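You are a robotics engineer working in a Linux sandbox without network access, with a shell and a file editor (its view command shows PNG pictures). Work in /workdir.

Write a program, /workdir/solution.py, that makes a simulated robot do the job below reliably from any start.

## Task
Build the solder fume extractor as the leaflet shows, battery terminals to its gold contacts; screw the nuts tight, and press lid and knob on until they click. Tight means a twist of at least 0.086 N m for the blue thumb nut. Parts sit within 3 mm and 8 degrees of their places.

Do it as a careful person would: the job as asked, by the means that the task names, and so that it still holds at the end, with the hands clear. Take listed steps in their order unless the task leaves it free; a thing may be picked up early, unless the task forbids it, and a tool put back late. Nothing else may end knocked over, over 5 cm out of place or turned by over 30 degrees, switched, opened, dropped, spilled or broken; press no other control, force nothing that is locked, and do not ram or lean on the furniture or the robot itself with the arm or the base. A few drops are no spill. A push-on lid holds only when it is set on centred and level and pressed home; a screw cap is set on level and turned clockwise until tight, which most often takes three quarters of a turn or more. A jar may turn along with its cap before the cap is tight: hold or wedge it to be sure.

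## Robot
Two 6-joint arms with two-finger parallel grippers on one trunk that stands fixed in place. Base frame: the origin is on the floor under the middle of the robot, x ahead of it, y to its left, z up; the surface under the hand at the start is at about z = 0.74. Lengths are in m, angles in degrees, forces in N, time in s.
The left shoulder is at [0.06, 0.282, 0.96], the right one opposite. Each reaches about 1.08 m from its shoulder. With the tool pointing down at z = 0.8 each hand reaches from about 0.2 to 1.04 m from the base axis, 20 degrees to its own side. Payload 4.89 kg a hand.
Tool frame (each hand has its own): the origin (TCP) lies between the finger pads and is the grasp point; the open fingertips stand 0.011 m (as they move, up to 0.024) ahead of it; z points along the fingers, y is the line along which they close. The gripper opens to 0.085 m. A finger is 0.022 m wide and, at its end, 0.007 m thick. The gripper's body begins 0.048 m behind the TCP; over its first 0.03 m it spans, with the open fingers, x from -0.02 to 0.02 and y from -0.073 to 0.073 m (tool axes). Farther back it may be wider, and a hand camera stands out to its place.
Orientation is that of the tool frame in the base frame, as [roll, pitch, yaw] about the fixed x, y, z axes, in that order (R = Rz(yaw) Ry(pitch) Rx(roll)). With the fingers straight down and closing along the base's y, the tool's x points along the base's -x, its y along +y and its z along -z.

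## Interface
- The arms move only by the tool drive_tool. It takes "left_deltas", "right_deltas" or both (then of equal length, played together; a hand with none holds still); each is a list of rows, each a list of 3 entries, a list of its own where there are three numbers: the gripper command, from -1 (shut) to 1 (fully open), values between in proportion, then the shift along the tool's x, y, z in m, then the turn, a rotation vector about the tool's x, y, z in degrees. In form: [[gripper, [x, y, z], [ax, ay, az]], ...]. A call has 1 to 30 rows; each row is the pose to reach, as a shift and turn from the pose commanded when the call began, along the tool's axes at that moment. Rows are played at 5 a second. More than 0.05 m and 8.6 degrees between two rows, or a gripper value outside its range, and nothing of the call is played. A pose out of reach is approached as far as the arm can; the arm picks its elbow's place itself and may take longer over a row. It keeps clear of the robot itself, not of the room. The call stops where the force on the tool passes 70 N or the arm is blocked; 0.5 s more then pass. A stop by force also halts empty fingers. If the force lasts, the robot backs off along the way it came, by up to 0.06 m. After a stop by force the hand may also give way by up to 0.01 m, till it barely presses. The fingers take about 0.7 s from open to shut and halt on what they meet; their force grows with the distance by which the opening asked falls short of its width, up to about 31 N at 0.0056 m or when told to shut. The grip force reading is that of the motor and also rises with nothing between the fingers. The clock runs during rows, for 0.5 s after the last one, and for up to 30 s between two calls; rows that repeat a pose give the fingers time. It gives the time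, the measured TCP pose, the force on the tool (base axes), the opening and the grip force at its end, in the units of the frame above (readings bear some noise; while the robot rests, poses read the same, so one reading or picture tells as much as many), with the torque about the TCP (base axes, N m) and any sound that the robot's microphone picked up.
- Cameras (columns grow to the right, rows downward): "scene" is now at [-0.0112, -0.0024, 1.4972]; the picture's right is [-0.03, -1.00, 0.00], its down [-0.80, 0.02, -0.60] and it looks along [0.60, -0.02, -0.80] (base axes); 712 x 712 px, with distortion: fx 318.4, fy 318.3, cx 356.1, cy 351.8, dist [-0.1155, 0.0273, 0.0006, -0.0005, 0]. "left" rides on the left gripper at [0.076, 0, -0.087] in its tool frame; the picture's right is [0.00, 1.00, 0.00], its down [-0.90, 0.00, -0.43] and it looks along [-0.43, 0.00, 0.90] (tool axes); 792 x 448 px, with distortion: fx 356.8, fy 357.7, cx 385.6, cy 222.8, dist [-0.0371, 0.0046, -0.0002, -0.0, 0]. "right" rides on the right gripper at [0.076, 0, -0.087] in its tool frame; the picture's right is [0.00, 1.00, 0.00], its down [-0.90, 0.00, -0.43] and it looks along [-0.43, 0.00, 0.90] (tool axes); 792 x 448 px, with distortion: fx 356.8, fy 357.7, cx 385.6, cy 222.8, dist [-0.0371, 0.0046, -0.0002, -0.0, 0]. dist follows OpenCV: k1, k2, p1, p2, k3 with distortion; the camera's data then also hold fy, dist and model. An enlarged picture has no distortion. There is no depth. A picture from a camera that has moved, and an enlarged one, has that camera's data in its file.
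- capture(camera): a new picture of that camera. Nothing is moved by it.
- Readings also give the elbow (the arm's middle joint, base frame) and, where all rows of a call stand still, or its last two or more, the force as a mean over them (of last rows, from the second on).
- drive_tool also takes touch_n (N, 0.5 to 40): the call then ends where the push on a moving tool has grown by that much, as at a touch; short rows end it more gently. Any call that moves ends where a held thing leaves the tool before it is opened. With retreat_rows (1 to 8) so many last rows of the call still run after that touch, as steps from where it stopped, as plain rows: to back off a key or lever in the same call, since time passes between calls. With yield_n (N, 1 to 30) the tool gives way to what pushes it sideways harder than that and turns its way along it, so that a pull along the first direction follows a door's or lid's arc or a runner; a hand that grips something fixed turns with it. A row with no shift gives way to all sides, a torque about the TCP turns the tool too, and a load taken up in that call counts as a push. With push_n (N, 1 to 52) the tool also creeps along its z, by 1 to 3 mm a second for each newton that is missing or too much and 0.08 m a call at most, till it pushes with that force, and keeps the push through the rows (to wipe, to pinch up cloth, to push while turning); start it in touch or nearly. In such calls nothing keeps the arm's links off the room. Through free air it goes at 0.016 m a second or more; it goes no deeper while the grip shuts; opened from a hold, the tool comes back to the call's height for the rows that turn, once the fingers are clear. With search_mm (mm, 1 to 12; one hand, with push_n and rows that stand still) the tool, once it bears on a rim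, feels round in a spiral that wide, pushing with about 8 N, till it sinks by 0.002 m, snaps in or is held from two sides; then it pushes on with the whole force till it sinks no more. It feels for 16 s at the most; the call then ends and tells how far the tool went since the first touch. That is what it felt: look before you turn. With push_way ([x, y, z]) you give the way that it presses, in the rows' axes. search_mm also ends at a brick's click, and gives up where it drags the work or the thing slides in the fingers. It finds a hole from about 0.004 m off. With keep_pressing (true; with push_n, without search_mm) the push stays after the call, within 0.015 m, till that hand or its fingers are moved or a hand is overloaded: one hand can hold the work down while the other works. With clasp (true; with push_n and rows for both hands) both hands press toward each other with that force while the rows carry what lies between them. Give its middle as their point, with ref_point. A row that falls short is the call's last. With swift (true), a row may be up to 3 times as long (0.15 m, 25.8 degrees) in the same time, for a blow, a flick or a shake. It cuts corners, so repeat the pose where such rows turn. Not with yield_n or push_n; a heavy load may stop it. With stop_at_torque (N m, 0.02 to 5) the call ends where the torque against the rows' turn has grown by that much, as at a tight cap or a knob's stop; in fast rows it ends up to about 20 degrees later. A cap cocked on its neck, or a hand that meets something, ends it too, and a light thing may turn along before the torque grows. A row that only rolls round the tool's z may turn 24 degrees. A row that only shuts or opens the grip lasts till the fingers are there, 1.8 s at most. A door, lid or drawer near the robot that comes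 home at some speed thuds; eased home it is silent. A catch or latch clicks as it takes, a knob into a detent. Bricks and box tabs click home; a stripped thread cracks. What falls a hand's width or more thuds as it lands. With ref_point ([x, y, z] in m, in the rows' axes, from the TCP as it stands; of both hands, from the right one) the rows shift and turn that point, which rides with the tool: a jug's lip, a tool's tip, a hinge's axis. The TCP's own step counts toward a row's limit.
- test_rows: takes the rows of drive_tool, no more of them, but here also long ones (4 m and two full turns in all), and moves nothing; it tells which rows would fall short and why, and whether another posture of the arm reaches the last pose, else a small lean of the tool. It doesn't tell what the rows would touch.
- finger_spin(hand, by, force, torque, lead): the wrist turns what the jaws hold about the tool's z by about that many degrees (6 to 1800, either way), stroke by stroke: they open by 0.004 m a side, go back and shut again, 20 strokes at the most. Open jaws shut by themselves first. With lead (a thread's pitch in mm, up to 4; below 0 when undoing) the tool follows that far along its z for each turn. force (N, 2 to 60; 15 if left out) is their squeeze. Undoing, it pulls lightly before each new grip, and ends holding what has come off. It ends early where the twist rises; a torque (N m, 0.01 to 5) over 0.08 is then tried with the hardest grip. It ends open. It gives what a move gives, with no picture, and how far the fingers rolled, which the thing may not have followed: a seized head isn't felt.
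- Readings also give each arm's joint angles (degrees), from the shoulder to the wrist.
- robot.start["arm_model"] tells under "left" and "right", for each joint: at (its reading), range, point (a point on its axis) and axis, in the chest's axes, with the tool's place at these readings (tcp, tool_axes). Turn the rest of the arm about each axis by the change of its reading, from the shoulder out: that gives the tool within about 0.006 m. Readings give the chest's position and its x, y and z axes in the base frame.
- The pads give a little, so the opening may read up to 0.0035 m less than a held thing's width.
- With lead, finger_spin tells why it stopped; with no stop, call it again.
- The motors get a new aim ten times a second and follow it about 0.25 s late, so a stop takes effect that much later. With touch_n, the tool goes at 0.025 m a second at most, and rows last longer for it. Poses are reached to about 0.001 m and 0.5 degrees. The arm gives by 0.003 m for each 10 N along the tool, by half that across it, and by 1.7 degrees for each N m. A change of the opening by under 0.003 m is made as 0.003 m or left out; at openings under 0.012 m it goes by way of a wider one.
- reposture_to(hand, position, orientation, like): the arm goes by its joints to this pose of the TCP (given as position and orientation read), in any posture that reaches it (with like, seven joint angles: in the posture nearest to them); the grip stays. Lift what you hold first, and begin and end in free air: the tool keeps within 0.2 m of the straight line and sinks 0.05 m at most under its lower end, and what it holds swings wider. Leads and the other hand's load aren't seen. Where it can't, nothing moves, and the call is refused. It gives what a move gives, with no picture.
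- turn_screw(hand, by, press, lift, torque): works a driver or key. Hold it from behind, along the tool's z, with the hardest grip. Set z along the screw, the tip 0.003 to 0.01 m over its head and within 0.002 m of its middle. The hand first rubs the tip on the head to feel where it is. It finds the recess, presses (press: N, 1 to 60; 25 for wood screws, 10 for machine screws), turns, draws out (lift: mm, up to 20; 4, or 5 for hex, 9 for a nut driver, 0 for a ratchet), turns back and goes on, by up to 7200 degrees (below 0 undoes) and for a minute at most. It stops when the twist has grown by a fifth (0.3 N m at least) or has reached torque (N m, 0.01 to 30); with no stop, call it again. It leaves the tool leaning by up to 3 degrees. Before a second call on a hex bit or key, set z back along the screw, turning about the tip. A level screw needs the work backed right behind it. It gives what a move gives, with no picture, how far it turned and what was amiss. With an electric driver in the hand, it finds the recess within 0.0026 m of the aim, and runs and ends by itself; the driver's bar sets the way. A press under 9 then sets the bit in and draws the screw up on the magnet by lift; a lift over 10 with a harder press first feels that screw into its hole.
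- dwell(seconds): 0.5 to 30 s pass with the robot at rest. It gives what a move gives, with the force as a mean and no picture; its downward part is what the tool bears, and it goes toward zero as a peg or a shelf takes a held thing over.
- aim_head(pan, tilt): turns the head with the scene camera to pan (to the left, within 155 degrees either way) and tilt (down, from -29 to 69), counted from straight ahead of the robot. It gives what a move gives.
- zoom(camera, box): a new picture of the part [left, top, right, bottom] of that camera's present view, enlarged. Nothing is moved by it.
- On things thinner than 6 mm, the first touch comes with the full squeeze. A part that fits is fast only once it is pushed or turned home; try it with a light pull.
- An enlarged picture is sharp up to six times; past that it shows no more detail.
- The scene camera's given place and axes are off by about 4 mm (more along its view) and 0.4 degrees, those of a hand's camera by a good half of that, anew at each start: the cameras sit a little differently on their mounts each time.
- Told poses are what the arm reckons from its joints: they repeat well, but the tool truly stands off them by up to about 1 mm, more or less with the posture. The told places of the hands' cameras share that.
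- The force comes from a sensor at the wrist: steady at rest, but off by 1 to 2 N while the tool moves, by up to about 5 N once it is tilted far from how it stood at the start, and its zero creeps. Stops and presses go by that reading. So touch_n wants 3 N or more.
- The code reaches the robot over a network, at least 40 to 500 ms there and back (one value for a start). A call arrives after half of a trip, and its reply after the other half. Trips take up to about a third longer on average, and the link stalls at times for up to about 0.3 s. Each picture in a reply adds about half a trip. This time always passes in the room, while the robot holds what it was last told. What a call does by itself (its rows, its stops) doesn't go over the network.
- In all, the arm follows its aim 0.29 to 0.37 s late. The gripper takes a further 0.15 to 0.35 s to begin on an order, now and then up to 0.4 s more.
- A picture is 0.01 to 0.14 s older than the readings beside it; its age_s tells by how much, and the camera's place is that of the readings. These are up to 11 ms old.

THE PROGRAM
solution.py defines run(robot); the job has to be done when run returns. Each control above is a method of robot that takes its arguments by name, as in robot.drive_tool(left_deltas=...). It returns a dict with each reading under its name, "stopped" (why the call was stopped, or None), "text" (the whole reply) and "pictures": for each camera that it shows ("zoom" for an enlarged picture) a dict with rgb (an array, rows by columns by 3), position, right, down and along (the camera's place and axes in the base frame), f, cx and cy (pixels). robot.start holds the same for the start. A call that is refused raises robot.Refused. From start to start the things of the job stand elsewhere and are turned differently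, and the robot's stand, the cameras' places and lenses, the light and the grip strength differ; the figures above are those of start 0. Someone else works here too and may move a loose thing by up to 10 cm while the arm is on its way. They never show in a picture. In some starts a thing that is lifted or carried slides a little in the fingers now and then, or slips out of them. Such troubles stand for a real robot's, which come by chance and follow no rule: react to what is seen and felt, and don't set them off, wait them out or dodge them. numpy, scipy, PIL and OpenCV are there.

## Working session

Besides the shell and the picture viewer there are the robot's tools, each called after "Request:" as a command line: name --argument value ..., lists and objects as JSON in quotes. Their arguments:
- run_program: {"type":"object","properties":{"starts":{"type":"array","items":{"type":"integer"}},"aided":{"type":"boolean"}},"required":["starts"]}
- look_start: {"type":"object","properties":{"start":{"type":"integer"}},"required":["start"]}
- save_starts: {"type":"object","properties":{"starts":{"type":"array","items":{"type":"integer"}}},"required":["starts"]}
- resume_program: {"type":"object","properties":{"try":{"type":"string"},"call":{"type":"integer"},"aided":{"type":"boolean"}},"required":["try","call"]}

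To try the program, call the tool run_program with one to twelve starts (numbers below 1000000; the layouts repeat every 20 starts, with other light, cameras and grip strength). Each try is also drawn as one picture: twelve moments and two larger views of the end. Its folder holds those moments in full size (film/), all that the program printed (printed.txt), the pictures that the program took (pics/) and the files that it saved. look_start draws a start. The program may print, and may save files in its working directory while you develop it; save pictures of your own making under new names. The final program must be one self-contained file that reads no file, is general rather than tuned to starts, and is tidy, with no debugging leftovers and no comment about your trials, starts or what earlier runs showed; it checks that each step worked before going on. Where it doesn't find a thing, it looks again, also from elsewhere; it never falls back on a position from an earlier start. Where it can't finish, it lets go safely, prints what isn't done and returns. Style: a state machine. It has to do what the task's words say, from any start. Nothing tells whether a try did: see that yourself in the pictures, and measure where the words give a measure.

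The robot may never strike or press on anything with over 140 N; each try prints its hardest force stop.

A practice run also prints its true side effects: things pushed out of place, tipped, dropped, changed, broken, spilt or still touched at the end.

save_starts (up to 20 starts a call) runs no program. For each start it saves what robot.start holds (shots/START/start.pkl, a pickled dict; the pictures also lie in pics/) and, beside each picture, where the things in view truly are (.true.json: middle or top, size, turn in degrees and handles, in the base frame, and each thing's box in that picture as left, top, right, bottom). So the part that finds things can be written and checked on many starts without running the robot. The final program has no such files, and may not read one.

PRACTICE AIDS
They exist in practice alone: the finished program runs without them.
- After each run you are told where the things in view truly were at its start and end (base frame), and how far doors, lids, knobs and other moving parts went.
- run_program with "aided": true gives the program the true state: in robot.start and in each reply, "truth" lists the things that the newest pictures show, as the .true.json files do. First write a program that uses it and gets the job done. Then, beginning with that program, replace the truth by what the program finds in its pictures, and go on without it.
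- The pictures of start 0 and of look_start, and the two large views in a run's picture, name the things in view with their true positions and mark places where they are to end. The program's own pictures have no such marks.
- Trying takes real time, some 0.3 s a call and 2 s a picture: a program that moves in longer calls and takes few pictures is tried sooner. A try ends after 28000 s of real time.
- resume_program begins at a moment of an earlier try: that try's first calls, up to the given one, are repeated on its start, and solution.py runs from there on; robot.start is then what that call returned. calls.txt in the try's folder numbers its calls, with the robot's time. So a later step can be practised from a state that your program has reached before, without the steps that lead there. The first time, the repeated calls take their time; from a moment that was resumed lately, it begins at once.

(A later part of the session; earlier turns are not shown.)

```bash
cd /workdir/dev; cat src/a_geom.py src/b_view.py
```

```text
"""Builds the solder fume extractor, step by step as its leaflet shows.

Every part is known by a small model of its edges. The head camera finds the
parts, the hand cameras measure them before each grasp and again in the
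fingers, and the wrist's force sensor tells when they are seated.
"""
from collections import Counter
from dataclasses import dataclass
from itertools import chain, product

import cv2
import numpy as np
from scipy.ndimage import map_coordinates
from scipy.optimize import least_squares
from scipy.spatial.transform import Rotation
from scipy.stats import siegelslopes

MM = 0.001
TABLE = 0.74
UP = np.array([0.0, 0.0, 1.0])


# ------------------------------------------------------------------ poses

def pose(position=(0, 0, 0), axes=None):
    out = np.eye(4)
    out[:3, 3] = position
    if axes is not None:
        out[:3, :3] = axes
    return out


def turn(vector):
    """The axes after a turn by a rotation vector in degrees."""
    return Rotation.from_rotvec(vector, degrees=True).as_matrix()


def turn_of(axes):
    return Rotation.from_matrix(axes).as_rotvec(degrees=True)


def level(position, yaw=0.0):
    return pose(position, turn([0, 0, yaw]))


def downward(position, yaw):
    """The tool pointing down; at yaw 0 its camera is on the robot's side."""
    return pose(position, turn([0, 0, yaw]) @ np.diag([-1.0, 1.0, -1.0]))


def shifted(frame, by):
    return pose(frame[:3, 3] + by, frame[:3, :3])


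def turned(frame, vector, pivot):
    """A pose turned by a rotation vector in base axes, about a point given in its own frame."""
    axes = turn(vector) @ frame[:3, :3]
    return pose(apply(frame, pivot) - axes @ pivot, axes)


def apply(frame, points):
    return np.asarray(points, float) @ frame[:3, :3].T + frame[:3, 3]


def inverse(frame):
    return pose(-frame[:3, :3].T @ frame[:3, 3], frame[:3, :3].T)


def yaw_of(frame):
    """The heading of a level part or of a tool that points down."""
    return np.degrees(np.arctan2(-frame[0, 1], frame[1, 1]))


def tilt_of(frame):
    return np.degrees(np.arccos(np.clip(frame[2, 2], -1, 1)))


def wrap(angle, period=360.0):
    return (angle + period / 2) % period - period / 2


def gap(a, b):
    """The level distance between two poses."""
    return float(np.linalg.norm(a[:2, 3] - b[:2, 3]))


def unit(vectors):
    return vectors / (np.linalg.norm(vectors, axis=-1, keepdims=True) + 1e-12)


def around(place, half_x, half_y, low, high):
    """The corners of a box, given in mm in a thing's frame."""
    corners = [[x, y, z] for x in (-half_x, half_x) for y in (-half_y, half_y) for z in (low, high)]
    return apply(place, MM * np.array(corners))


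# ----------------------------------------------------------------- shapes

def outline(half_x, half_y, radius, spacing):
    """Points round a rectangle with rounded corners, and their outward normals."""
    def shares(count):
        return (np.arange(count) + 0.5) / max(count, 1)

    points, normals = [], []
    for quarter in range(4):
        a, b = (half_x, half_y) if quarter % 2 == 0 else (half_y, half_x)
        side = a + 1j * (b - radius) * (2 * shares(int(2 * (b - radius) / spacing + 0.73)) - 1)
        bends = max(2, int(1.57 * radius / spacing + 0.73)) if radius > 0.7 else 0
        bend = np.exp(0.5j * np.pi * shares(bends))
        points += [1j ** quarter * side, 1j ** quarter * (a - radius + 1j * (b - radius) + radius * bend)]
        normals += [1j ** quarter * np.ones(len(side)), 1j ** quarter * bend]
    return [np.column_stack([z.real, z.imag]) for z in map(np.concatenate, (points, normals))]


class Shape:
    """A thing's edges and solid cores. Sizes are given in mm and kept in m."""

    def __init__(self, spacing=2.0):
        self.spacing = spacing
        self.rims = np.zeros((0, 14))
        self.posts = []
        self.cores = []
        self.patches = []

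    def body(self, half_x, half_y, radius, profile, at=(0, 0), foot=True, bevels=False):
        """A profile of (inset, height) pairs, from the foot up, swept round an outline."""
        steps = unit(np.diff(np.array(profile, float), axis=0))
        faces = np.vstack([[-1, 0], steps, [1, 0]])
        for k, (inset, height) in enumerate(profile):
            if k == 0 and not foot:
                continue
            before, after = faces[k], faces[k + 1]
            hollow = before[0] * after[1] - before[1] * after[0] > 0.01
            crease = bevels or before @ after < 0.5
            self._rim(half_x - inset, half_y - inset, max(radius - inset, 0), height, at,
                      before, after, crease, hollow)
        for (inset, low), (next_inset, high) in zip(profile, profile[1:]):
            if high - low > 2.5:
                inset = (inset + next_inset) / 2
                self.posts.append(MM * np.array(
                    [*at, half_x - inset, half_y - inset, max(radius - inset, 0), low, high]))
        return self

    def round(self, radius, profile, **options):
        return self.body(radius, radius, radius, profile, **options)

    def mark(self, half_x, half_y, radius, height, at=(0, 0)):
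        """The border of a hole or label in a level face; at height 0, in the underside."""
        face = [1 if height > 0 else -1, 0]
        self._rim(half_x, half_y, radius, height, at, face, face, True, False)
        return self

    def disc(self, radius, height, at=(0, 0)):
        return self.mark(radius, radius, radius, height, at)

    def line(self, start, end, height):
        """A straight border in a level face."""
        start, end = np.array(start, float), np.array(end, float)
        count = int(np.linalg.norm(end - start) / self.spacing + 0.73)
        rest = [height * MM, *unit(end - start), 0, *UP, *UP, True, False]
        rim = [[*(start + (end - start) * (k + 0.5) / count) * MM, *rest] for k in range(count)]
        self.rims = np.vstack([self.rims, rim])
        return self

    def core(self, half_x, half_y, radius, low, high, at=(0, 0)):
        """A solid that hides what lies behind it."""
        self.cores.append(MM * np.array([*at, half_x, half_y, radius, low, high]))
        return self

    def patch(self, colour, half_x, half_y, height, at=(0, 0)):
        """A level area with a colour of its own."""
        spots = [[at[0] + i * half_x, at[1] + j * half_y, height] for i in (-1, 0, 1) for j in (-1, 0, 1)]
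        self.patches.append((colour, MM * np.array(spots)))
        return self

    def cover(self, other, at, with_edges):
        """Takes in a thing that sits on this one."""
        x, y, z = np.multiply(at, MM)
        self.cores += [core + [x, y, 0, 0, 0, z, z] for core in other.cores]
        if with_edges:
            self.posts += [post + [x, y, 0, 0, 0, z, z] for post in other.posts]
            self.rims = np.vstack([self.rims, other.rims + [x, y, z, *[0] * 11]])

    def middle(self):
        x, y, *_, low, high = self.cores[0]
        return np.array([x, y, (low + high) / 2])

    def extent(self):
        """How far it reaches out from its own upright axis."""
        return np.linalg.norm(self.rims[:, :2], axis=1).max()

    def skin(self):
        """Points all over the first core."""
        x, y, half_x, half_y, radius, low, high = self.cores[0] / MM
        spacing = (half_x + half_y) / 5
        rings = [(outline(half_x, half_y, radius, spacing)[0], low + share * (high - low))
                 for share in (0.25, 0.75)]
        rings += [(share * outline(half_x, half_y, radius, spacing / share)[0], height)
                  for share in (0.45, 0.85) for height in (low, high)]
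        return MM * np.vstack([np.column_stack([ring + (x, y), np.full(len(ring), z)]) for ring, z in rings])

    def inset(self, points, core=0):
        """How far each point, in the shape's frame, lies within the side walls of a core."""
        x, y, half_x, half_y, radius, *_ = self.cores[core]
        over = np.abs(points[:, :2] - [x, y]) - [half_x - radius, half_y - radius]
        return radius - np.linalg.norm(np.maximum(over, 0), axis=1) - np.minimum(over.max(1), 0)

    def distance(self, points):
        """How far each point, in the shape's frame, lies outside the cores."""
        return np.min([np.max([-self.inset(points, k), low - points[:, 2], points[:, 2] - high], axis=0)
                       for k, (*_, low, high) in enumerate(self.cores)], axis=0)

    def _rim(self, half_x, half_y, radius, height, at, before, after, crease, hollow):
        points, normals = outline(half_x, half_y, radius, self.spacing)
        ones = np.ones((len(points), 1))
        rim = [(points + at) * MM, height * MM * ones, normals[:, ::-1] * [-1, 1], 0 * ones,
               normals * before[1], before[0] * ones, normals * after[1], after[0] * ones,
               crease * ones, hollow * ones]
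        self.rims = np.vstack([self.rims, np.hstack(rim)])

    def edges(self, eye):
        """Points and tangents of the edges that face an eye, all in the shape's frame."""
        sight = unit(eye - self.rims[:, :3])
        facing = np.array([(self.rims[:, k:k + 3] * sight).sum(1) for k in (6, 9)])
        first, second = facing > 0.02
        crease, hollow = self.rims[:, 12] > 0, self.rims[:, 13] > 0
        shown = (first & second & crease) | ((first != second) & ~hollow)
        shown &= facing.max(0) > 0.15
        points, tangents = [self.rims[shown, :3]], [self.rims[shown, 3:6]]
        for x, y, half_x, half_y, radius, low, high in self.posts:
            count = int((high - low) / (self.spacing * MM) + 0.73)
            heights = low + (high - low) * (np.arange(count) + 0.5) / count
            corners = np.array([[x + i * (half_x - radius), y + j * (half_y - radius)]
                                for i in (-1, 1) for j in (-1, 1)])
            away = corners - eye[:2]
            distance = np.linalg.norm(away, axis=1)
            if distance.min() < radius + MM:
                continue
            ahead = np.arctan2(y - eye[1], x - eye[0])
            for side in (-1, 1):
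                bearing = np.arctan2(away[:, 1], away[:, 0]) + side * np.arcsin(radius / distance)
                k = np.argmax(side * wrap(bearing - ahead, 2 * np.pi))
                spot = corners[k] + side * radius * np.array([-np.sin(bearing[k]), np.cos(bearing[k])])
                points.append(np.column_stack([np.tile(spot, (count, 1)), heights]))
                tangents.append(np.tile(UP, (count, 1)))
        return np.vstack(points), np.vstack(tangents)

    def hides(self, points, eye, margin):
        """Which of the points lie behind a core, grown by the margin, as seen from the eye."""
        hidden = np.zeros(len(points), bool)
        starts, rays = points.T, (eye - points).T + 1e-9
        for x, y, half_x, half_y, radius, low, high in self.cores:
            near = (np.array([[x - half_x], [y - half_y], [low]]) - margin - starts) / rays
            far = (np.array([[x + half_x], [y + half_y], [high]]) + margin - starts) / rays
            enter, leave = np.minimum(near, far).max(0).clip(0, 1), np.maximum(near, far).min(0).clip(0, 1)
            met = np.flatnonzero(leave > enter)
            share = enter[met] + (leave - enter)[met] * np.linspace(0, 1, 9)[:, None]
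            over_x = np.abs(starts[0, met] + share * rays[0, met] - x) - half_x + radius
            over_y = np.abs(starts[1, met] + share * rays[1, met] - y) - half_y + radius
            hidden[met] |= np.hypot(over_x.clip(0), over_y.clip(0)).min(0) <= max(radius + margin, 0)
        return hidden
# ----------------------------------------------------------------- vision

# Ranges of hue (degrees), saturation, and brightness relative to the picture's median.
COLOURS = {
    "black": ((0, 360), (0, 0.5), (0, 0.66)),
    "grey": ((0, 360), (0, 0.33), (0.55, 1.7)),
    "white": ((0, 360), (0, 0.28), (1.22, 99)),
    "pale": ((0, 360), (0, 0.28), (0.7, 99)),
    "brass": ((32, 55), (0.45, 1), (0.4, 99)),
    "orange": ((12, 38), (0.5, 1), (0, 99)),
    "yellow": ((36, 70), (0.3, 1), (0.9, 99)),
    "green": ((110, 170), (0.22, 1), (0, 99)),
    "blue": ((205, 232), (0.52, 1), (0, 99)),
}


class View:
    """An enlarged picture, the camera's pose, and the things that may be in the way."""

    def __init__(self, picture, mount_error=None, blockers=()):
        axes = np.column_stack([picture["right"], picture["down"], picture["along"]])
        self.told = pose(picture["position"], Rotation.from_matrix(axes).as_matrix())
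        self.camera = self.told if mount_error is None else self.told @ mount_error
        self.focal = float(picture["f"])
        self.centre = np.array([picture["cx"], picture["cy"]], float)
        self.rgb = np.asarray(picture["rgb"])[..., :3]
        self.size = np.array(self.rgb.shape[1::-1])
        self.tones = cv2.GaussianBlur(self.rgb.astype(np.float32), (0, 0), 1.0) + 25
        self.blockers = list(blockers)
        self._fields, self._paints = {}, {}

    def project(self, points):
        local = apply(inverse(self.camera), points)
        return self.focal * local[..., :2] / np.maximum(local[..., 2:], 0.01) + self.centre

    def scale(self, point):
        """Pixels per metre at a point."""
        return self.focal / max(apply(inverse(self.camera), point)[2], 0.01)

    def deeper(self, place, rise):
        """A pose moved along the line of sight till it is so many mm higher."""
        sight = place[:3, 3] - self.camera[:3, 3]
        return shifted(place, sight / sight[2] * rise * MM)

    def inside(self, pixels, border=0):
        return ((pixels >= border) & (pixels <= self.size - 1 - border)).all(-1)

    def pick(self, image, pixels):
        spot = np.clip(np.rint(pixels), 0, self.size - 1).astype(np.int32)
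        return image[spot[..., 1], spot[..., 0]]

    def blocked(self, points):
        hidden = np.zeros(len(points), bool)
        for shape, place in self.blockers:
            back = inverse(place)
            hidden |= shape.hides(apply(back, points), apply(back, self.camera[:3, 3]), 0.8 * MM)
        return hidden

    def edges(self, shape, place):
        """The points of a shape's edges that show here, and their tangents."""
        eye = apply(inverse(place), self.camera[:3, 3])
        local, tangents = shape.edges(eye)
        points = apply(place, local)
        shown = self.inside(self.project(points), 3) & ~shape.hides(local, eye, -0.4 * MM)
        shown &= ~self.blocked(points)
        return points[shown], tangents[shown] @ place[:3, :3].T

    def normals(self, points, tangents):
        along = unit(self.project(points + MM * tangents) - self.project(points))
        return along[..., ::-1] * [-1, 1]

    def field(self, blur):
        """Edge strength and direction (as a doubled angle), spread over so many pixels."""
        blur = round(max(blur, 0.5) * 2) / 2
        if blur not in self._fields:
            across = cv2.Sobel(np.log(self.tones), cv2.CV_32F, 1, 0) / 8
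            down = cv2.Sobel(np.log(self.tones), cv2.CV_32F, 0, 1) / 8
            power = (across ** 2 + down ** 2).sum(2) + 0.03 ** 2
< truncated 69 characters >* (across * down).sum(2)])
            spread = cv2.GaussianBlur(doubled / power[..., None], (0, 0), blur)
            self._fields[blur] = spread * np.hypot(1.0, blur / 1.8)
        return self._fields[blur]

    def paint(self, colour):
        """Where the picture has this colour, as ones among zeros."""
        if colour not in self._paints:
            hue, saturation, value = cv2.split(cv2.cvtColor((self.tones - 25) / 255, cv2.COLOR_RGB2HSV))
            mask = np.ones(hue.shape, np.float32)
            for channel, (low, high) in zip((hue, saturation, value / np.median(value)), COLOURS[colour]):
                mask *= (channel >= low) & (channel <= high)
            self._paints[colour] = mask
        return self._paints[colour]

    def offsets(self, pixels, normals, reach):
        """How far along each normal the best edge lies, in pixels, and how strong it is."""
        steps = np.arange(-np.ceil(reach) - 2, np.ceil(reach) + 2.1, 0.5)
        beside = normals[:, ::-1] * [-1, 1]
        spots = (pixels[:, None, None] + steps[:, None, None] * normals[:, None, None]
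                 + np.array([-2.0, 0.0, 2.0])[:, None] * beside[:, None, None])
        profile = np.stack([map_coordinates(self.tones[..., c], [spots[..., 1], spots[..., 0]],
                                            order=1, mode="nearest").mean(2) for c in range(3)], -1)
        profile /= profile.mean(1, keepdims=True)
        slope = np.linalg.norm(profile[:, 3:] - profile[:, :-3], axis=2) / 1.5
        places = (steps[3:] + steps[:-3]) / 2
        peak = (slope[:, 1:-1] >= slope[:, :-2]) & (slope[:, 1:-1] >= slope[:, 2:])
        merit = peak * np.sqrt(slope[:, 1:-1]) * np.exp(-(places[1:-1] / reach) ** 2)
        rows, best = np.arange(len(pixels)), merit.argmax(1) + 1
        left, top, right = slope[rows, best - 1], slope[rows, best], slope[rows, best + 1]
        fine = np.clip(0.5 * (left - right) / np.minimum(left - 2 * top + right, -1e-9), -1, 1)
        return places[best] + 0.5 * fine, top * (merit.max(1) > 0)


def edge_equations(view, shape, place, reach):
    """Linear equations that draw a shape's edges on to those of a picture.

    Gives the derivatives by the shape's pose, the misses in metres, their
    weights, and the share of the edges that already fit.
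    """
    points, tangents = view.edges(shape, place)
    if len(points) < 8:
        return np.zeros((0, 6)), np.zeros(0), np.zeros(0), 0.0
    normals = view.normals(points, tangents)
    scale = view.scale(points.mean(0))
    reach = max(reach * scale, 2.0)
    misses, strength = view.offsets(view.project(points), normals, reach)
    local = apply(inverse(view.camera), points)
    slope = np.column_stack([normals, -(normals * local[:, :2]).sum(1) / local[:, 2]])
    slope = (slope * view.focal / local[:, 2:] / scale) @ view.camera[:3, :3].T
    rows = np.hstack([slope, np.cross(points - place[:3, 3], slope)])
    weights = strength ** 2 / (strength ** 2 + 0.03 ** 2) / (1 + (misses / (0.4 * reach)) ** 2) ** 2
    fitting = (strength > 0.012) & (np.abs(misses) < max(0.35 * MM * scale, 1.2))
    return rows, misses / scale, weights, float(fitting.mean())


def nudged(frame, step):
    """A pose after a small shift and turn (radians) in base axes."""
    return pose(frame[:3, 3] + step[:3], turn(np.degrees(step[3:])) @ frame[:3, :3])


def refine(views, shape, place, freedom, reach=1.5 * MM):
    """Fits a pose to the edges in the views; gives it and the share of edges that fit.

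    freedom holds how far the pose may well be off: x, y, z in mm and turns in degrees.
    """
    spread = np.array([*np.multiply(freedom[:3], MM), *np.radians(freedom[3:])]) + 1e-9
    moved, share = np.zeros(6), 0.0
    for fraction in (1, 1, 0.7, 0.5, 0.35, 0.35, 0.3):
        normal, target, shares = np.diag(spread ** -2.0), -moved / spread ** 2, []
        for view in views:
            rows, misses, weights, fitting = edge_equations(
                view, shape, place, max(reach * fraction, 0.45 * MM))
            weights = weights * 60 / max(len(weights), 60) / (0.15 * MM) ** 2
            normal += rows.T @ (rows * weights[:, None])
            target += rows.T @ (misses * weights)
            shares.append(fitting)
        step = np.linalg.solve(normal, target)
        place, moved, share = nudged(place, step), moved + step, float(np.mean(shares))
    return place, share


def edge_scores(view, points, tangents, shifts, tolerance):
    """How well the edge points lie on edges of the picture after each of the shifts."""
    field = view.field(tolerance * view.scale(points.mean(0) + shifts.mean(0)))
    normals = view.normals(points + shifts.mean(0), tangents)
    doubled = np.column_stack([normals[:, 0] ** 2 - normals[:, 1] ** 2, 2 * normals.prod(1)])
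    scores = []
    for block in np.array_split(shifts, len(shifts) // 2000 + 1):
        pixels = view.project(block[:, None] + points)
        scores.append(((view.pick(field, pixels) * doubled).sum(2) * view.inside(pixels)).mean(1))
    return np.concatenate(scores)


def grid(step, *reaches):
    """Shifts along x, y and z, a step apart, out to the reaches."""
    axes = [np.arange(-int(r / step), int(r / step) + 1) * step for r in reaches]
    return np.stack(np.meshgrid(*axes, indexing="ij"), -1).reshape(-1, 3)


def ranked(views, shape, place, shifts, turns, tolerance, count, apart):
    """The few best of a pose's shifted and turned copies, as (score, pose).

    Turns are rotation vectors. Copies that look less than `apart` (m) from a better one are left out.
    """
    scores = np.zeros((len(turns), len(shifts)))
    for (k, vector), view in product(enumerate(turns), views):
        points, tangents = view.edges(shape, turned(place, vector, shape.middle()))
        few = slice(None, None, len(points) // 150 + 1)
        scores[k] += edge_scores(view, points[few], tangents[few], shifts, tolerance) if len(points) > 7 else -1
    spots = views[0].project(place[:3, 3] + shifts) / views[0].scale(place[:3, 3])
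    best = []
    while not best or (len(best) < count and scores.max() > 0):
        k, j = np.unravel_index(scores.argmax(), scores.shape)
        best.append((scores[k, j], shifted(turned(place, turns[k], shape.middle()), shifts[j])))
        alike = np.abs(wrap(np.linalg.norm(turns - turns[k], axis=1))) < 25
        scores[np.ix_(alike, np.linalg.norm(spots - spots[j], axis=1) < apart)] = -1.0
    return best


def best_of(fits, guess=None):
    """The best of some fits. With a guess, those that are higher, lower or tilted count for less."""
    def merit(fit):
        if guess is None:
            return fit[1]
        off = inverse(guess) @ fit[0]
        return fit[1] - min(0.015 * abs(off[2, 3]) / MM, 0.08) - 0.006 * tilt_of(off)

    return max(fits, key=merit)


def locate(view, shape, guess, reach, swing, freedom):
    """Finds a thing within a reach (m) and a swing (degrees) of a guess; gives pose and fit."""
    step = max(reach / 14, 0.5 * MM, 0.8 / view.scale(guess[:3, 3]))
    turns = grid(np.degrees(1.5 * step / shape.extent()), 0, 0, swing)
    starts = ranked([view], shape, guess, grid(step, reach, reach, 0), turns, step, 3, 1.6 * step)
    return best_of(refine([view], shape, start, freedom, max(1.5 * step, 1.2 * MM)) for _, start in starts)


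def likeness(view, shape, colour, place):
    """From 0 to 1: how far a thing at this pose is in sight, has its colours, and ends there."""
    eye = apply(inverse(place), view.camera[:3, 3])

    def in_sight(local):
        points = apply(place, local[~shape.hides(local, eye, -0.4 * MM)])
        return points, view.inside(view.project(points)) & ~view.blocked(points)

    def painted(local, paint):
        points, seen = in_sight(local)
        return view.pick(view.paint(paint), view.project(points[seen])).mean() if seen.sum() > 4 else None

    points, seen = in_sight(shape.edges(eye)[0])
    fill = painted(shape.skin(), colour)
    if fill is None or seen.sum() < 8:
        return 0.0
    hull = cv2.convexHull(view.project(points[seen]).astype(np.float32))[:, 0]
    halo = np.linspace(hull, np.roll(hull, 1, axis=0), 5, endpoint=False).reshape(-1, 2)
    halo += unit(halo - hull.mean(0)) * 4 * MM * view.scale(place[:3, 3])
    spill = view.pick(view.paint(colour), halo).mean() - {"grey": 1.0, "black": 0.6}.get(colour, 0.05)
    patches = [painted(local, paint) for paint, local in shape.patches]
    return float(min(1, seen.mean() / 0.8) * min(1, fill / 0.42) * np.clip(1 - 1.5 * spill, 0, 1)
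                 * min([1.0] + [0.4 + share for share in patches if share is not None]))


def search(view, part, centres, cell, count):
    """The likeliest poses of a part in square cells of the table, as (merit, pose), best first."""
    shape, hits = part.shape, []
    step = max(2.2 * MM, shape.extent() / 18)
    turns = grid(np.degrees(2 * step / shape.extent()), 0, 0, part.symmetry / 2)
    radius, height = 0.9 * shape.cores[0][2:4].min(), 0.8 * shape.cores[0][6]
    ring = np.array([[radius * np.cos(a), radius * np.sin(a), height] for a in np.arange(12) * np.pi / 6])
    for centre in centres:
        spots = centre + grid(step, cell / 2, cell / 2, 0)
        spots = spots[view.inside(view.project(spots), 10) & ~view.blocked(spots + UP * height)]
        spots = spots[view.pick(view.paint(part.colour), view.project(spots[:, None] + ring)).mean(1) > 0.4]
        if len(spots):
            middle = spots.mean(0)
            for score, place in ranked([view], shape, pose(middle), spots - middle, turns, step, 5, 14 * MM):
                hits.append((score * likeness(view, shape, part.colour, place), place))
    finds = []
    swing = 4 if part.symmetry else 0
    for _, start in sorted(hits, key=lambda hit: -hit[0])[:count + 4]:
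        place, share = locate(view, shape, start, 1.2 * step, swing, (3, 3, 1, 0, 0, swing))
        finds.append((share * likeness(view, shape, part.colour, place), place))
    return sorted(finds, key=lambda find: -find[0])


def attitudes(tilt, symmetry):
    """Rotation vectors, 15 degrees apart, for the ways in which a part can lie at this tilt."""
    count = int(23.9 * np.sin(np.radians(tilt))) + 1
    angles = [(360 * k / count, tilt, spin) for k in range(count)
              for spin in range(0, min(symmetry, 180) or 1, 15)]
    return Rotation.from_euler("ZYZ", angles, degrees=True).as_rotvec(degrees=True)


def flips(shape, place):
    """A pose, and the three in which the shape is turned half round about an axis of its own."""
    return [turned(place, place[:3, :3] @ vector, shape.middle()) for vector in 180 * np.eye(4, 3, -1)]


def contrast(view, shape, place, inset=-1.0):
    """How sharply the picture shows those edges that lie further than the inset within the side walls.

    Gives their share of all edges, and a score that is 0 on a plain ground and about 1 on clear edges.
    """
    points, tangents = view.edges(shape, place)
    within = shape.inset(apply(inverse(place), points)) > inset
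    if not within.any():
        return 0.0, 0.0
    return within.mean(), edge_scores(view, points[within], tangents[within], np.zeros((1, 3)), 0)[0]


def search_fallen(views, part, spots, step, tilts):
    """The likeliest (merit, pose) of a part that lies any way up, with its middle near one of the spots."""
    shape, size = part.shape, part.shape.cores[0][2:4].min()
    for view in views:
        near = view.project(spots[:, None] + grid(0.45 * size, size, size, 0))
        spots = spots[(view.pick(view.paint(part.colour), near).mean(1) > 0.25)
                      & view.inside(view.project(spots), 10) & ~view.blocked(spots)]
    if not len(spots):
        return 0.0, None

    def looks(place):
        return np.mean([likeness(view, shape, part.colour, place) for view in views])

    hits, finds, middle = [], [], spots.mean(0)
    for tilt in tilts:
        for _, start in ranked(views, shape, pose(middle - shape.middle()), spots - middle,
                               attitudes(tilt, part.symmetry), step, 3, 2 * step):
            place, share = refine(views, shape, start, (3, 3, 3, 8, 8, 8), 1.5 * step)
            hits.append((share * max(map(looks, flips(shape, place))), place))
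    for _, hit in sorted(hits, key=lambda hit: -hit[0])[:4]:
        for start in flips(shape, hit):
            place, share = refine(views, shape, start, (3, 3, 3, 5, 5, 5))
            marks = [contrast(view, shape, place, 1.2 * MM) for view in views]
            telltale = np.mean([2 * portion * (score - 0.25) for portion, score in marks])
            finds.append(((share + telltale + 0.02 * place[2, 2]) * looks(place), share, place))
    _, share, place = max(finds, key=lambda find: find[0])
    return min(share, np.mean([contrast(view, shape, place)[1] for view in views])) * looks(place), place


def find_leaflet(views):
    """The pose of the standing leaflet's front foot, from its broad white margins; or None."""
    spots = grid(2.5 * MM, 0.2, 0.6, 0) + [0.82, -0.05, TABLE]
    white = np.zeros(len(spots), bool)
    for view in views:
        pixels = view.project(spots)
        white |= view.inside(pixels) & (view.pick(view.paint("white"), pixels) > 0)
    spots = spots.reshape(len(np.unique(spots[:, 0])), -1, 3)
    paper = cv2.morphologyEx(white.reshape(spots.shape[:2]).astype(np.uint8), cv2.MORPH_OPEN, np.ones((1, 25)))
    foot = np.array([spots[column.argmax(), k] for k, column in enumerate(paper.T) if column.any()])
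    if len(foot) < 60:
        return None
    foot = foot[np.abs(foot[:, 0] - np.median(foot[:, 0])) < 0.03]
    slope, offset = siegelslopes(foot[:, 0], foot[:, 1])
    middle = (foot[:, 1].min() + foot[:, 1].max()) / 2
    return level([offset + slope * middle, middle, TABLE], -np.degrees(np.arctan(slope)))


def calibrate(sightings):
    """How a camera sits on its mount, from where it saw one resting thing from several sides.

    A sighting is a view and the thing's pose as fitted freely in that view alone.
    Gives the camera's pose relative to the told one, and the largest miss left, in m.
    """
    marks = MM * np.array([[x, y, z] for x in (-70, -15, 70) for y in (-35, 35) for z in (22, 60)])
    pixels = [view.project(apply(place, marks)) for view, place in sightings]
    first = sightings[0][1]

    def mount(guess):
        return pose(guess[:3] * MM, turn(guess[3:6]))

    def misses(guess):
        place = level([*(first[:2, 3] + guess[6:8] * MM), TABLE], yaw_of(first) + guess[8])
        out = []
        for (view, _), seen in zip(sightings, pixels):
            local = apply(inverse(view.told @ mount(guess)) @ place, marks)
            out.append((local[:, :2] - (seen - view.centre) / view.focal * local[:, 2:]).ravel() / MM)
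        return np.concatenate(out + [0.2 * guess[:6] / [3, 3, 3, 0.3, 0.3, 0.3]])

    best = least_squares(misses, np.zeros(9), loss="soft_l1", f_scale=0.2)
    return mount(best.x), float(np.abs(best.fun[:-6]).max()) * MM
```

```bash
cd /workdir/dev; cat src/c_parts.py src/d_hand.py
```

```text
# ---------------------------------------------------------------- the kit

# The base's frame lies on the table under its middle, with x toward the knob
# and y toward the gold contacts. A part's frame lies under its middle. All in mm.
DECK, STUD_TOP = 22.0, 94.0
STACK_X, BAY_X, SHAFT_X = -42.0, 30.0, 70.0
CORNERS = [(-25, -25), (25, 25), (-25, 25), (25, -25)]


def base_shape():
    shape = Shape(2.0)
    shape.body(87.85, 45.8, 9.75, [(0, 0), (0, 20.4), (0.2, 21.2), (0.8, 21.8), (1.6, DECK)], foot=False)
    shape.posts.clear()
    shape.core(87.85, 45.8, 9.75, 0, 20.4)
    for k, half in enumerate((9, 15.5, 18, 19, 18, 15.5, 9)):
        for y in (6 * k - 19.24, 6 * k - 16.76):
            shape.line((STACK_X - half, y), (STACK_X + half, y), DECK)
    shape.body(15.75, 26.85, 0, [(0, DECK), (0, 29.8)], at=(BAY_X, 0), foot=False)
    shape.spacing = 0.8
    for x, y in CORNERS:
        at = (STACK_X + x, y)
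        shape.round(2.05, [(0, 85), (0, 92.7), (1.09, STUD_TOP)], at=at, foot=False)
        shape.disc(0.96, STUD_TOP, at).core(2.05, 2.05, 2.05, DECK, 92.7, at)
    at = (SHAFT_X, 0)
    shape.round(2.88, [(0, 28), (0, 34.8), (0.88, 35.8)], at=at, foot=False)
    shape.disc(2.0, 35.8, at).core(2.88, 2.88, 2.88, DECK, 34.8, at)
    hexagon = [(SHAFT_X + 6.05 * np.sin(a), 6.05 * np.cos(a)) for a in np.arange(7) * np.pi / 3]
    for start, end in zip(hexagon, hexagon[1:]):
        shape.line(start, end, 24.05)
    return shape


def frame_shape(height, opening):
    """The square frame with four holes that duct, fan and guard share."""
    shape = Shape(0.8)
    for at in CORNERS:
        shape.disc(2.57, height, at).disc(2.57, 0, at)
    shape.spacing = 1.5
    shape.body(29.87, 29.87, 5.2, [(0, 0.2), (0, height - 0.25), (0.25, height)])
    return shape.core(29.87, 29.87, 5.2, 0, height - 0.25).disc(opening, 0)


def duct_shape():
    return frame_shape(32, 25.57).disc(25.57, 32)


def fan_shape():
    shape = frame_shape(25, 28.23).disc(28.23, 25).disc(10.47, 24.4).disc(12.4, 0)
    for side in (-1.38, 1.38):
        for a, b in ((13, 25), (-25, -13)):
            shape.line((a, side), (b, side), 25).line((side, a), (side, b), 25)
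    return shape.patch("yellow", 5, 5, 25).patch("black", 5, 5, 0)


def guard_shape():
    shape = frame_shape(2.9, 19.87).round(21.97, [(0, 2.9), (0, 13)], foot=False).core(22, 22, 22, 2.9, 13)
    for radius in (19.87, 16.03, 14.07, 10.45, 8.49):
        shape.disc(radius, 13)
    return shape


def drum_shape(radius, profile, spacing, **options):
    shape = Shape(spacing).round(radius, profile, **options)
    radius -= profile[1][0] / 2
    return shape.core(radius, radius, radius, profile[0][1], profile[1][1])


def carbon_shape():
    return drum_shape(23, [(0, 0), (0, 16)], 1.5).disc(21.55, 16).disc(20.3, 13.9)


def dust_shape():
    return drum_shape(23.05, [(0, 2.9), (0, 14.1), (0.9, 15)], 1.5).round(20.2, [(0, 0), (0, 2.9)])


def nut_shape():
    shape = drum_shape(8.85, [(0, 8.3), (0, 19.2), (1.0, 20.4)], 0.8, bevels=True).disc(2.31, 20.4)
    return shape.round(4.5, [(0, 0), (0, 8.3)]).disc(2.2, 0).patch("brass", 2.6, 2.6, 1.5)


def knob_shape():
    return drum_shape(10, [(0, 0), (0.52, 15.4), (1.57, 17.3)], 0.8).disc(8.43, 17.3).disc(4.05, 0)


def box_shape(half_x, half_y, radius, height, bevel, at=(0, 0)):
    shape = Shape(1.3).body(half_x, half_y, radius, [(0, 0), (0, height - bevel), (bevel, height)], at=at)
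    return shape.core(half_x, half_y, radius, 0, height - bevel, at)


def battery_shape():
    shape = box_shape(12.92, 22.53, 1, 17.3, 1.0, (0, -1.5))
    shape.mark(11.05, 4.82, 0, 17.3, (0, 12.75)).patch("pale", 7, 2, 17.3, (0, 12.75))
    return shape.patch("green", 7, 2, 0, (0, 12.75)).patch("green", 7, 2, 0, (0, -15.75))


def lid_shape():
    return box_shape(18.19, 29.36, 0, 21, 0.25).mark(16.2, 27.4, 0, 0)


def tray_shape():
    """The rim of a tray, which a finger may meet beside a fallen part."""
    shape = Shape(3).body(105, 100, 12, [(1.5, 0), (0, 11)]).core(103, 98, 12, 0, 1)
    for side in (-1, 1):
        shape.core(2, 93, 0, 0, 12, (103 * side, 0)).core(98, 2, 0, 0, 12, (0, 98 * side))
    return shape


def leaflet_shape():
    """The room that the leaflet takes up behind its front foot, in steps."""
    shape = Shape()
    for k in range(6):
        shape.core(96 - 16 * k, 210, 0, 44 * k, 44 * k + 44, (96, 0))
    return shape


@dataclass(eq=False)
class Part:
    name: str
    shape: Shape
    colour: str
    height: float       # mm
    width: float        # mm between the fingers, along the part's y
    symmetry: float     # degrees after which it looks the same; 0 if it is round
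    tips: float = 0     # mm from its underside up to the fingertips that hold it
    entry: float = 0    # mm: the height at which it meets its guide on the base
    lanes: float = 90   # degrees between the hand's headings that fit on the base

    def corners(self, place, margin):
        """The corners of a box round it, with a margin in mm."""
        half = self.shape.cores[0][2:4] / MM + margin
        return around(place, *half, -margin / 2, self.height + margin / 2)


@dataclass(eq=False)
class Step:
    part: Part
    seat: tuple         # mm, in the base's frame
    fixing: str = "lay"
    proud: float = 0    # mm by which it rests above its seat until it is screwed or pressed home

    def seat_on(self, base):
        return base @ pose(np.multiply(self.seat, MM))


CARBON = Part("carbon filter", carbon_shape(), "black", 16, 46, 0, tips=6, entry=26)
DUST = Part("dust filter", dust_shape(), "white", 15, 46, 0, tips=5, entry=38)
DUCT = Part("fan duct", duct_shape(), "orange", 32, 60, 90, tips=14, entry=STUD_TOP)
FAN = Part("fan", fan_shape(), "black", 25, 60, 90, tips=9, entry=STUD_TOP)
GUARD = Part("finger guard", guard_shape(), "orange", 13, 44, 90, tips=4.5, entry=STUD_TOP)
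NUT = Part("thumb nut", nut_shape(), "blue", 20.4, 17.7, 0, tips=12, entry=STUD_TOP)
BATTERY = Part("battery", battery_shape(), "green", 17.3, 48, 360, tips=9.5, entry=30, lanes=360)
LID = Part("battery lid", lid_shape(), "orange", 21, 58.6, 180, tips=9.5, entry=30, lanes=180)
KNOB = Part("speed knob", knob_shape(), "grey", 17.3, 19.2, 0, tips=6, entry=35.8, lanes=180)
TRAY = tray_shape()
STEPS = [
    Step(CARBON, (STACK_X, 0, DECK)),
    Step(DUST, (STACK_X, 0, 35)),
    Step(DUCT, (STACK_X, 0, DECK)),
    Step(FAN, (STACK_X, 0, 54)),
    Step(GUARD, (STACK_X, 0, 79.3)),
    *[Step(NUT, (STACK_X + x, y, 82.2), "screw", proud=3.6) for x, y in CORNERS],
    Step(BATTERY, (BAY_X, 0, DECK)),
    Step(LID, (BAY_X, 0, DECK), "press", proud=2),
    Step(KNOB, (SHAFT_X, 0, 26), "press", proud=9),
]
PRESS = (14, 21, 28, 38)    # N: the pushes that are tried for a click
PITCH = 0.7                 # mm
NUT_TORQUE = 0.13           # N m: safely above the 0.086 that counts as tight
LEAST_TURN = 1080           # degrees: a nut that stops sooner has jammed


# -------------------------------------------------------------- the hands

FULL_OPENING = 0.0852
TRAVEL_HEIGHT = 0.91
FINGER_DEPTH = 0.028    # how far a part may reach in between the fingers
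WRIST_RANGE = 170       # degrees to either side of the arm's plane


class Trouble(Exception):
    """A step didn't work out as planned."""


def finger_reach(opening):
    """How far the fingertips stand ahead of the TCP; they swing forward as they close."""
    return 0.0572 * np.sqrt(1 - (opening / 0.1143 - 0.103) ** 2) - 0.0328


def finger_shape(opening):
    """The two fingers with their links, in the tool's frame."""
    inner, tip = opening / 2 / MM, finger_reach(opening) / MM
    shape = Shape()
    for side in (-1, 1):
        shape.core(11, 4.5, 0, tip - 38, tip, (0, side * (inner + 4)))
        shape.core(14, 12, 0, tip - 45, tip - 18, (0, side * (inner + 15)))
        shape.core(20, 23, 0, -70, tip - 37, (0, side * (inner + 23)))
    return shape


def hand_points(opening):
    """Points round the fingers, the gripper's body and the camera, in the tool's frame."""
    shape = finger_shape(opening).core(45, 45, 40, -200, -78).core(22, 25, 0, -120, -68, (76, 0))
    rings = [(outline(half_x, half_y, radius, 6)[0] + (x, y), z)
             for x, y, half_x, half_y, radius, *heights in np.array(shape.cores) / MM for z in heights]
    return MM * np.vstack([np.column_stack([ring, np.full(len(ring), z)]) for ring, z in rings])


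def righting_grasps(part, place):
    """Yields grasps on a fallen part after which it can be set down on a face, at best on its underside.

    Each is a cost, the tool's pose, the width gripped, and the part's axes when it is set down by
    a tool that closes along y.
    """
    shape = part.shape
    topple = 14 if np.ptp(shape.cores[0][5:]) < 6 * MM else 0   # too thin to stand on its side
    if not part.symmetry:
        place = place @ level(0, np.degrees(np.arctan2(place[2, 1], place[2, 0])))
    for face, spin, lean in product(Rotation.create_group("O").as_matrix(),
                                    range(0, 1 if part.symmetry else 90, 15), range(-20, 71, 5)):
        rest = turn([0, -topple * face[0, 2], 0]) @ face @ turn([0, 0, spin])
        across, _, along = axes = (downward(0, 0)[:3, :3] @ turn([0, lean, 0])).T
        up = rest @ place[2, :3]
        slant = np.degrees(np.arccos(np.clip(-along @ up, -1, 1)))
        if slant > 35:
            continue
        points, middle = shape.rims[:, :3] @ rest.T, rest @ shape.middle()
        sides = points[points[:, 2] > points[:, 2].min() + 4 * MM, 1]
        width = np.ptp(sides)
        deepest = ((points - middle) @ along).min() + FINGER_DEPTH
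        for aside, past in ((0, 9), (0, 3), (6, 7), (-6, 7)):
            tip = middle + across * aside * MM + along * min(past * MM, deepest)
            for normal, room in ((UP, 4 * MM), (up, 2 * MM)):
                corner = tip @ normal - 11 * MM * abs(across @ normal) - (width / 2 + 13 * MM) * abs(normal[1])
                tip = tip + normal * max(0.0, (points @ normal).min() + room - corner)
            tip[1] = middle[1] = (sides.min() + sides.max()) / 2
            miss = np.linalg.norm(tip - middle - along * min(9 * MM, deepest)) / MM
            cost = 10 * (1 - face[2, 2]) + (lean / 45) ** 2 + (slant / 30) ** 2 + (miss / 6) ** 2
            tool = pose(tip - along * finger_reach(width), axes.T)
            yield cost, place @ pose(axes=rest.T) @ tool, width, rest


def zoom(robot, camera, pixels, lens):
    """Enlarges the smallest part of a camera's view that holds these pixels."""
    size = np.array(lens["rgb"].shape[1::-1])
    low, high = np.clip(pixels.min(0), 0, size), np.clip(pixels.max(0), 0, size)
    half = size * np.clip(((high - low) / size).max(), 1 / 6, 1) / 2
    middle = np.clip((low + high) / 2, half, size - half)
    box = [int(round(v)) for v in (*(middle - half), *(middle + half))]
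    return robot.zoom(camera=camera, box=box)["pictures"]["zoom"]


class Hand:
    """One arm with its gripper and camera, driven by poses in the base frame."""

    def __init__(self, robot, side, sounds):
        self.robot, self.side, self.sounds = robot, side, sounds
        self.sign = 1 if side == "left" else -1
        self.grip = 1.0
        self.width = 0.0    # of the thing last seized
        self.mount_error = None
        self.read(robot.dwell(seconds=0.5))
        self.lens = robot.capture(camera=side)["pictures"][side]
        self.mount = inverse(self.pose) @ View(self.lens).told

    def read(self, reply):
        """Takes in a reply's readings. Gives why the call was stopped, or None."""
        axes = Rotation.from_euler("xyz", reply[f"{self.side}_orientation"], degrees=True)
        self.pose = pose(reply[f"{self.side}_position"], axes.as_matrix())
        self.opening = reply[f"{self.side}_opening"]
        self.sounds += [line for line in reply["text"].splitlines() if line.startswith("heard")]
        return reply["stopped"]

    def heard(self, *words):
        return any(word in sound for sound in self.sounds for word in words)

    def heading(self, position):
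        """Which way the arm's plane points when the tool hangs at this position."""
        ahead, aside = position[0] - 0.06, position[1] - self.sign * 0.42
        return np.degrees(np.arctan2(aside, ahead) + self.sign * np.arcsin(0.1335 / np.hypot(ahead, aside)))

    def wrist_angle(self, tool):
        return wrap(yaw_of(tool) - self.heading(tool[:3, 3]))

    def play(self, path, **options):
        """Drives through a list of poses. Gives why it was stopped, or None."""
        for first in range(0, len(path), 30):
            steps = [inverse(self.pose) @ goal for goal in path[first:first + 30]]
            rows = [[self.grip, step[:3, 3].tolist(), turn_of(step[:3, :3]).tolist()] for step in steps]
            stopped = self.read(self.robot.drive_tool(**{f"{self.side}_deltas": rows}, **options))
            if stopped:
                return stopped
        return None

    def line(self, start, goal, stride):
        """Poses along a straight line; the wrist turns the way that its joint allows."""
        yaws = [self.heading(p[:3, 3]) + self.wrist_angle(p) for p in (start, goal)]
        leans = [turn_of(downward(0, yaw)[:3, :3].T @ p[:3, :3]) for yaw, p in zip(yaws, (start, goal))]
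        swing = abs(yaws[1] - yaws[0]) + np.linalg.norm(leans[1] - leans[0])
        count = int(max(np.linalg.norm(goal[:3, 3] - start[:3, 3]) / stride, swing / 8.0)) + 1
        path = []
        for share in np.arange(1, count + 1) / count:
            step = downward(start[:3, 3] + share * (goal[:3, 3] - start[:3, 3]),
                            yaws[0] + share * (yaws[1] - yaws[0]))
            path.append(step @ pose(axes=turn(leans[0] + share * (leans[1] - leans[0]))))
        return path

    def move(self, *goals, stride=0.03):
        """Goes through free air from goal to goal."""
        for route in (goals, goals[-1:]):
            path, start = [], self.pose
            for goal in route:
                path += self.line(start, goal, stride)
                start = goal
            stopped = self.play(path + path[-1:])
            if stopped:
                raise Trouble(f"the {self.side} hand was stopped: {stopped}")
            if np.linalg.norm(self.pose[:3, 3] - start[:3, 3]) < 3 * MM:
                return
        raise Trouble(f"the {self.side} hand doesn't get there")

    def above(self, tool, height=TRAVEL_HEIGHT):
        return shifted(tool, UP * max(height - tool[2, 3], 0))

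    def travel(self, goal):
        """Goes up, across above everything on the table, and down to the goal."""
        corners = [self.above(p) for p in (self.pose, goal) if p[2, 3] < TRAVEL_HEIGHT - MM]
        self.move(*corners, goal)

    def settle(self, goal, tolerance):
        """Corrects the last fractions of a millimetre, which the joints' friction leaves."""
        for _ in range(5):
            shift = goal[:3, 3] - self.pose[:3, 3]
            swing = turn_of(goal[:3, :3] @ self.pose[:3, :3].T)
            if np.linalg.norm(shift[:2]) < tolerance and abs(swing[2]) < 0.4:
                return
            self.play([nudged(self.pose, 0.65 * np.array([*shift, *np.radians(swing)]))])

    def feel(self, goal, stride):
        """Goes toward a pose till it touches something. Gives whether it did."""
        return self.play(self.line(self.pose, goal, stride), touch_n=4) is not None

    def push(self, force, rows, **options):
        """Presses along the tool for so many rows; the push lasts after the call."""
        self.play([self.pose] * rows, push_n=force, **options)

    def relax(self):
        self.push(2, 8)

    def set_opening(self, opening):
        """Sets what the fingers are told from the next move on."""
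        self.grip = float(np.clip(2 * opening / FULL_OPENING - 1, -1, 1))

    def work_fingers(self, opening):
        self.set_opening(opening)
        self.play([self.pose] * 3)

    def seize(self, width):
        self.width = width
        self.work_fingers(width - 10 * MM)

    def holds(self):
        """Whether the fingers are still halted by the thing that they seized."""
        told = (self.grip + 1) / 2 * FULL_OPENING
        return abs(self.opening - self.width) < 4 * MM and self.opening > told + 4 * MM

    def look(self, points, blockers=()):
        """An enlarged picture that takes in these points."""
        local = apply(inverse(self.pose @ self.mount), points)
        pixels = self.lens["f"] * local[:, :2] / np.maximum(local[:, 2:], 0.02)
        picture = zoom(self.robot, self.side, pixels + [self.lens["cx"], self.lens["cy"]], self.lens)
        view = View(picture, self.mount_error, blockers)
        self.pose = view.told @ inverse(self.mount)
        view.blockers.append((finger_shape(self.opening), self.pose))
        return view

    def viewpoint(self, target, yaw, distance, angle=25):
        """The pose from which the camera sees a target at this distance and angle off the vertical."""
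        axes = downward(0, yaw)[:3, :3]
        ray = np.array([-np.sin(np.radians(angle)), 0, np.cos(np.radians(angle))])
        return pose(target - axes @ (self.mount[:3, 3] + distance * ray), axes)

    def park(self):
        """Gets out of the way of the other hand and of the head camera."""
        goal = downward([0.48, self.sign * 0.46, 1.02], 0)
        if gap(self.pose, goal) > 0.01:
            self.travel(goal)
```

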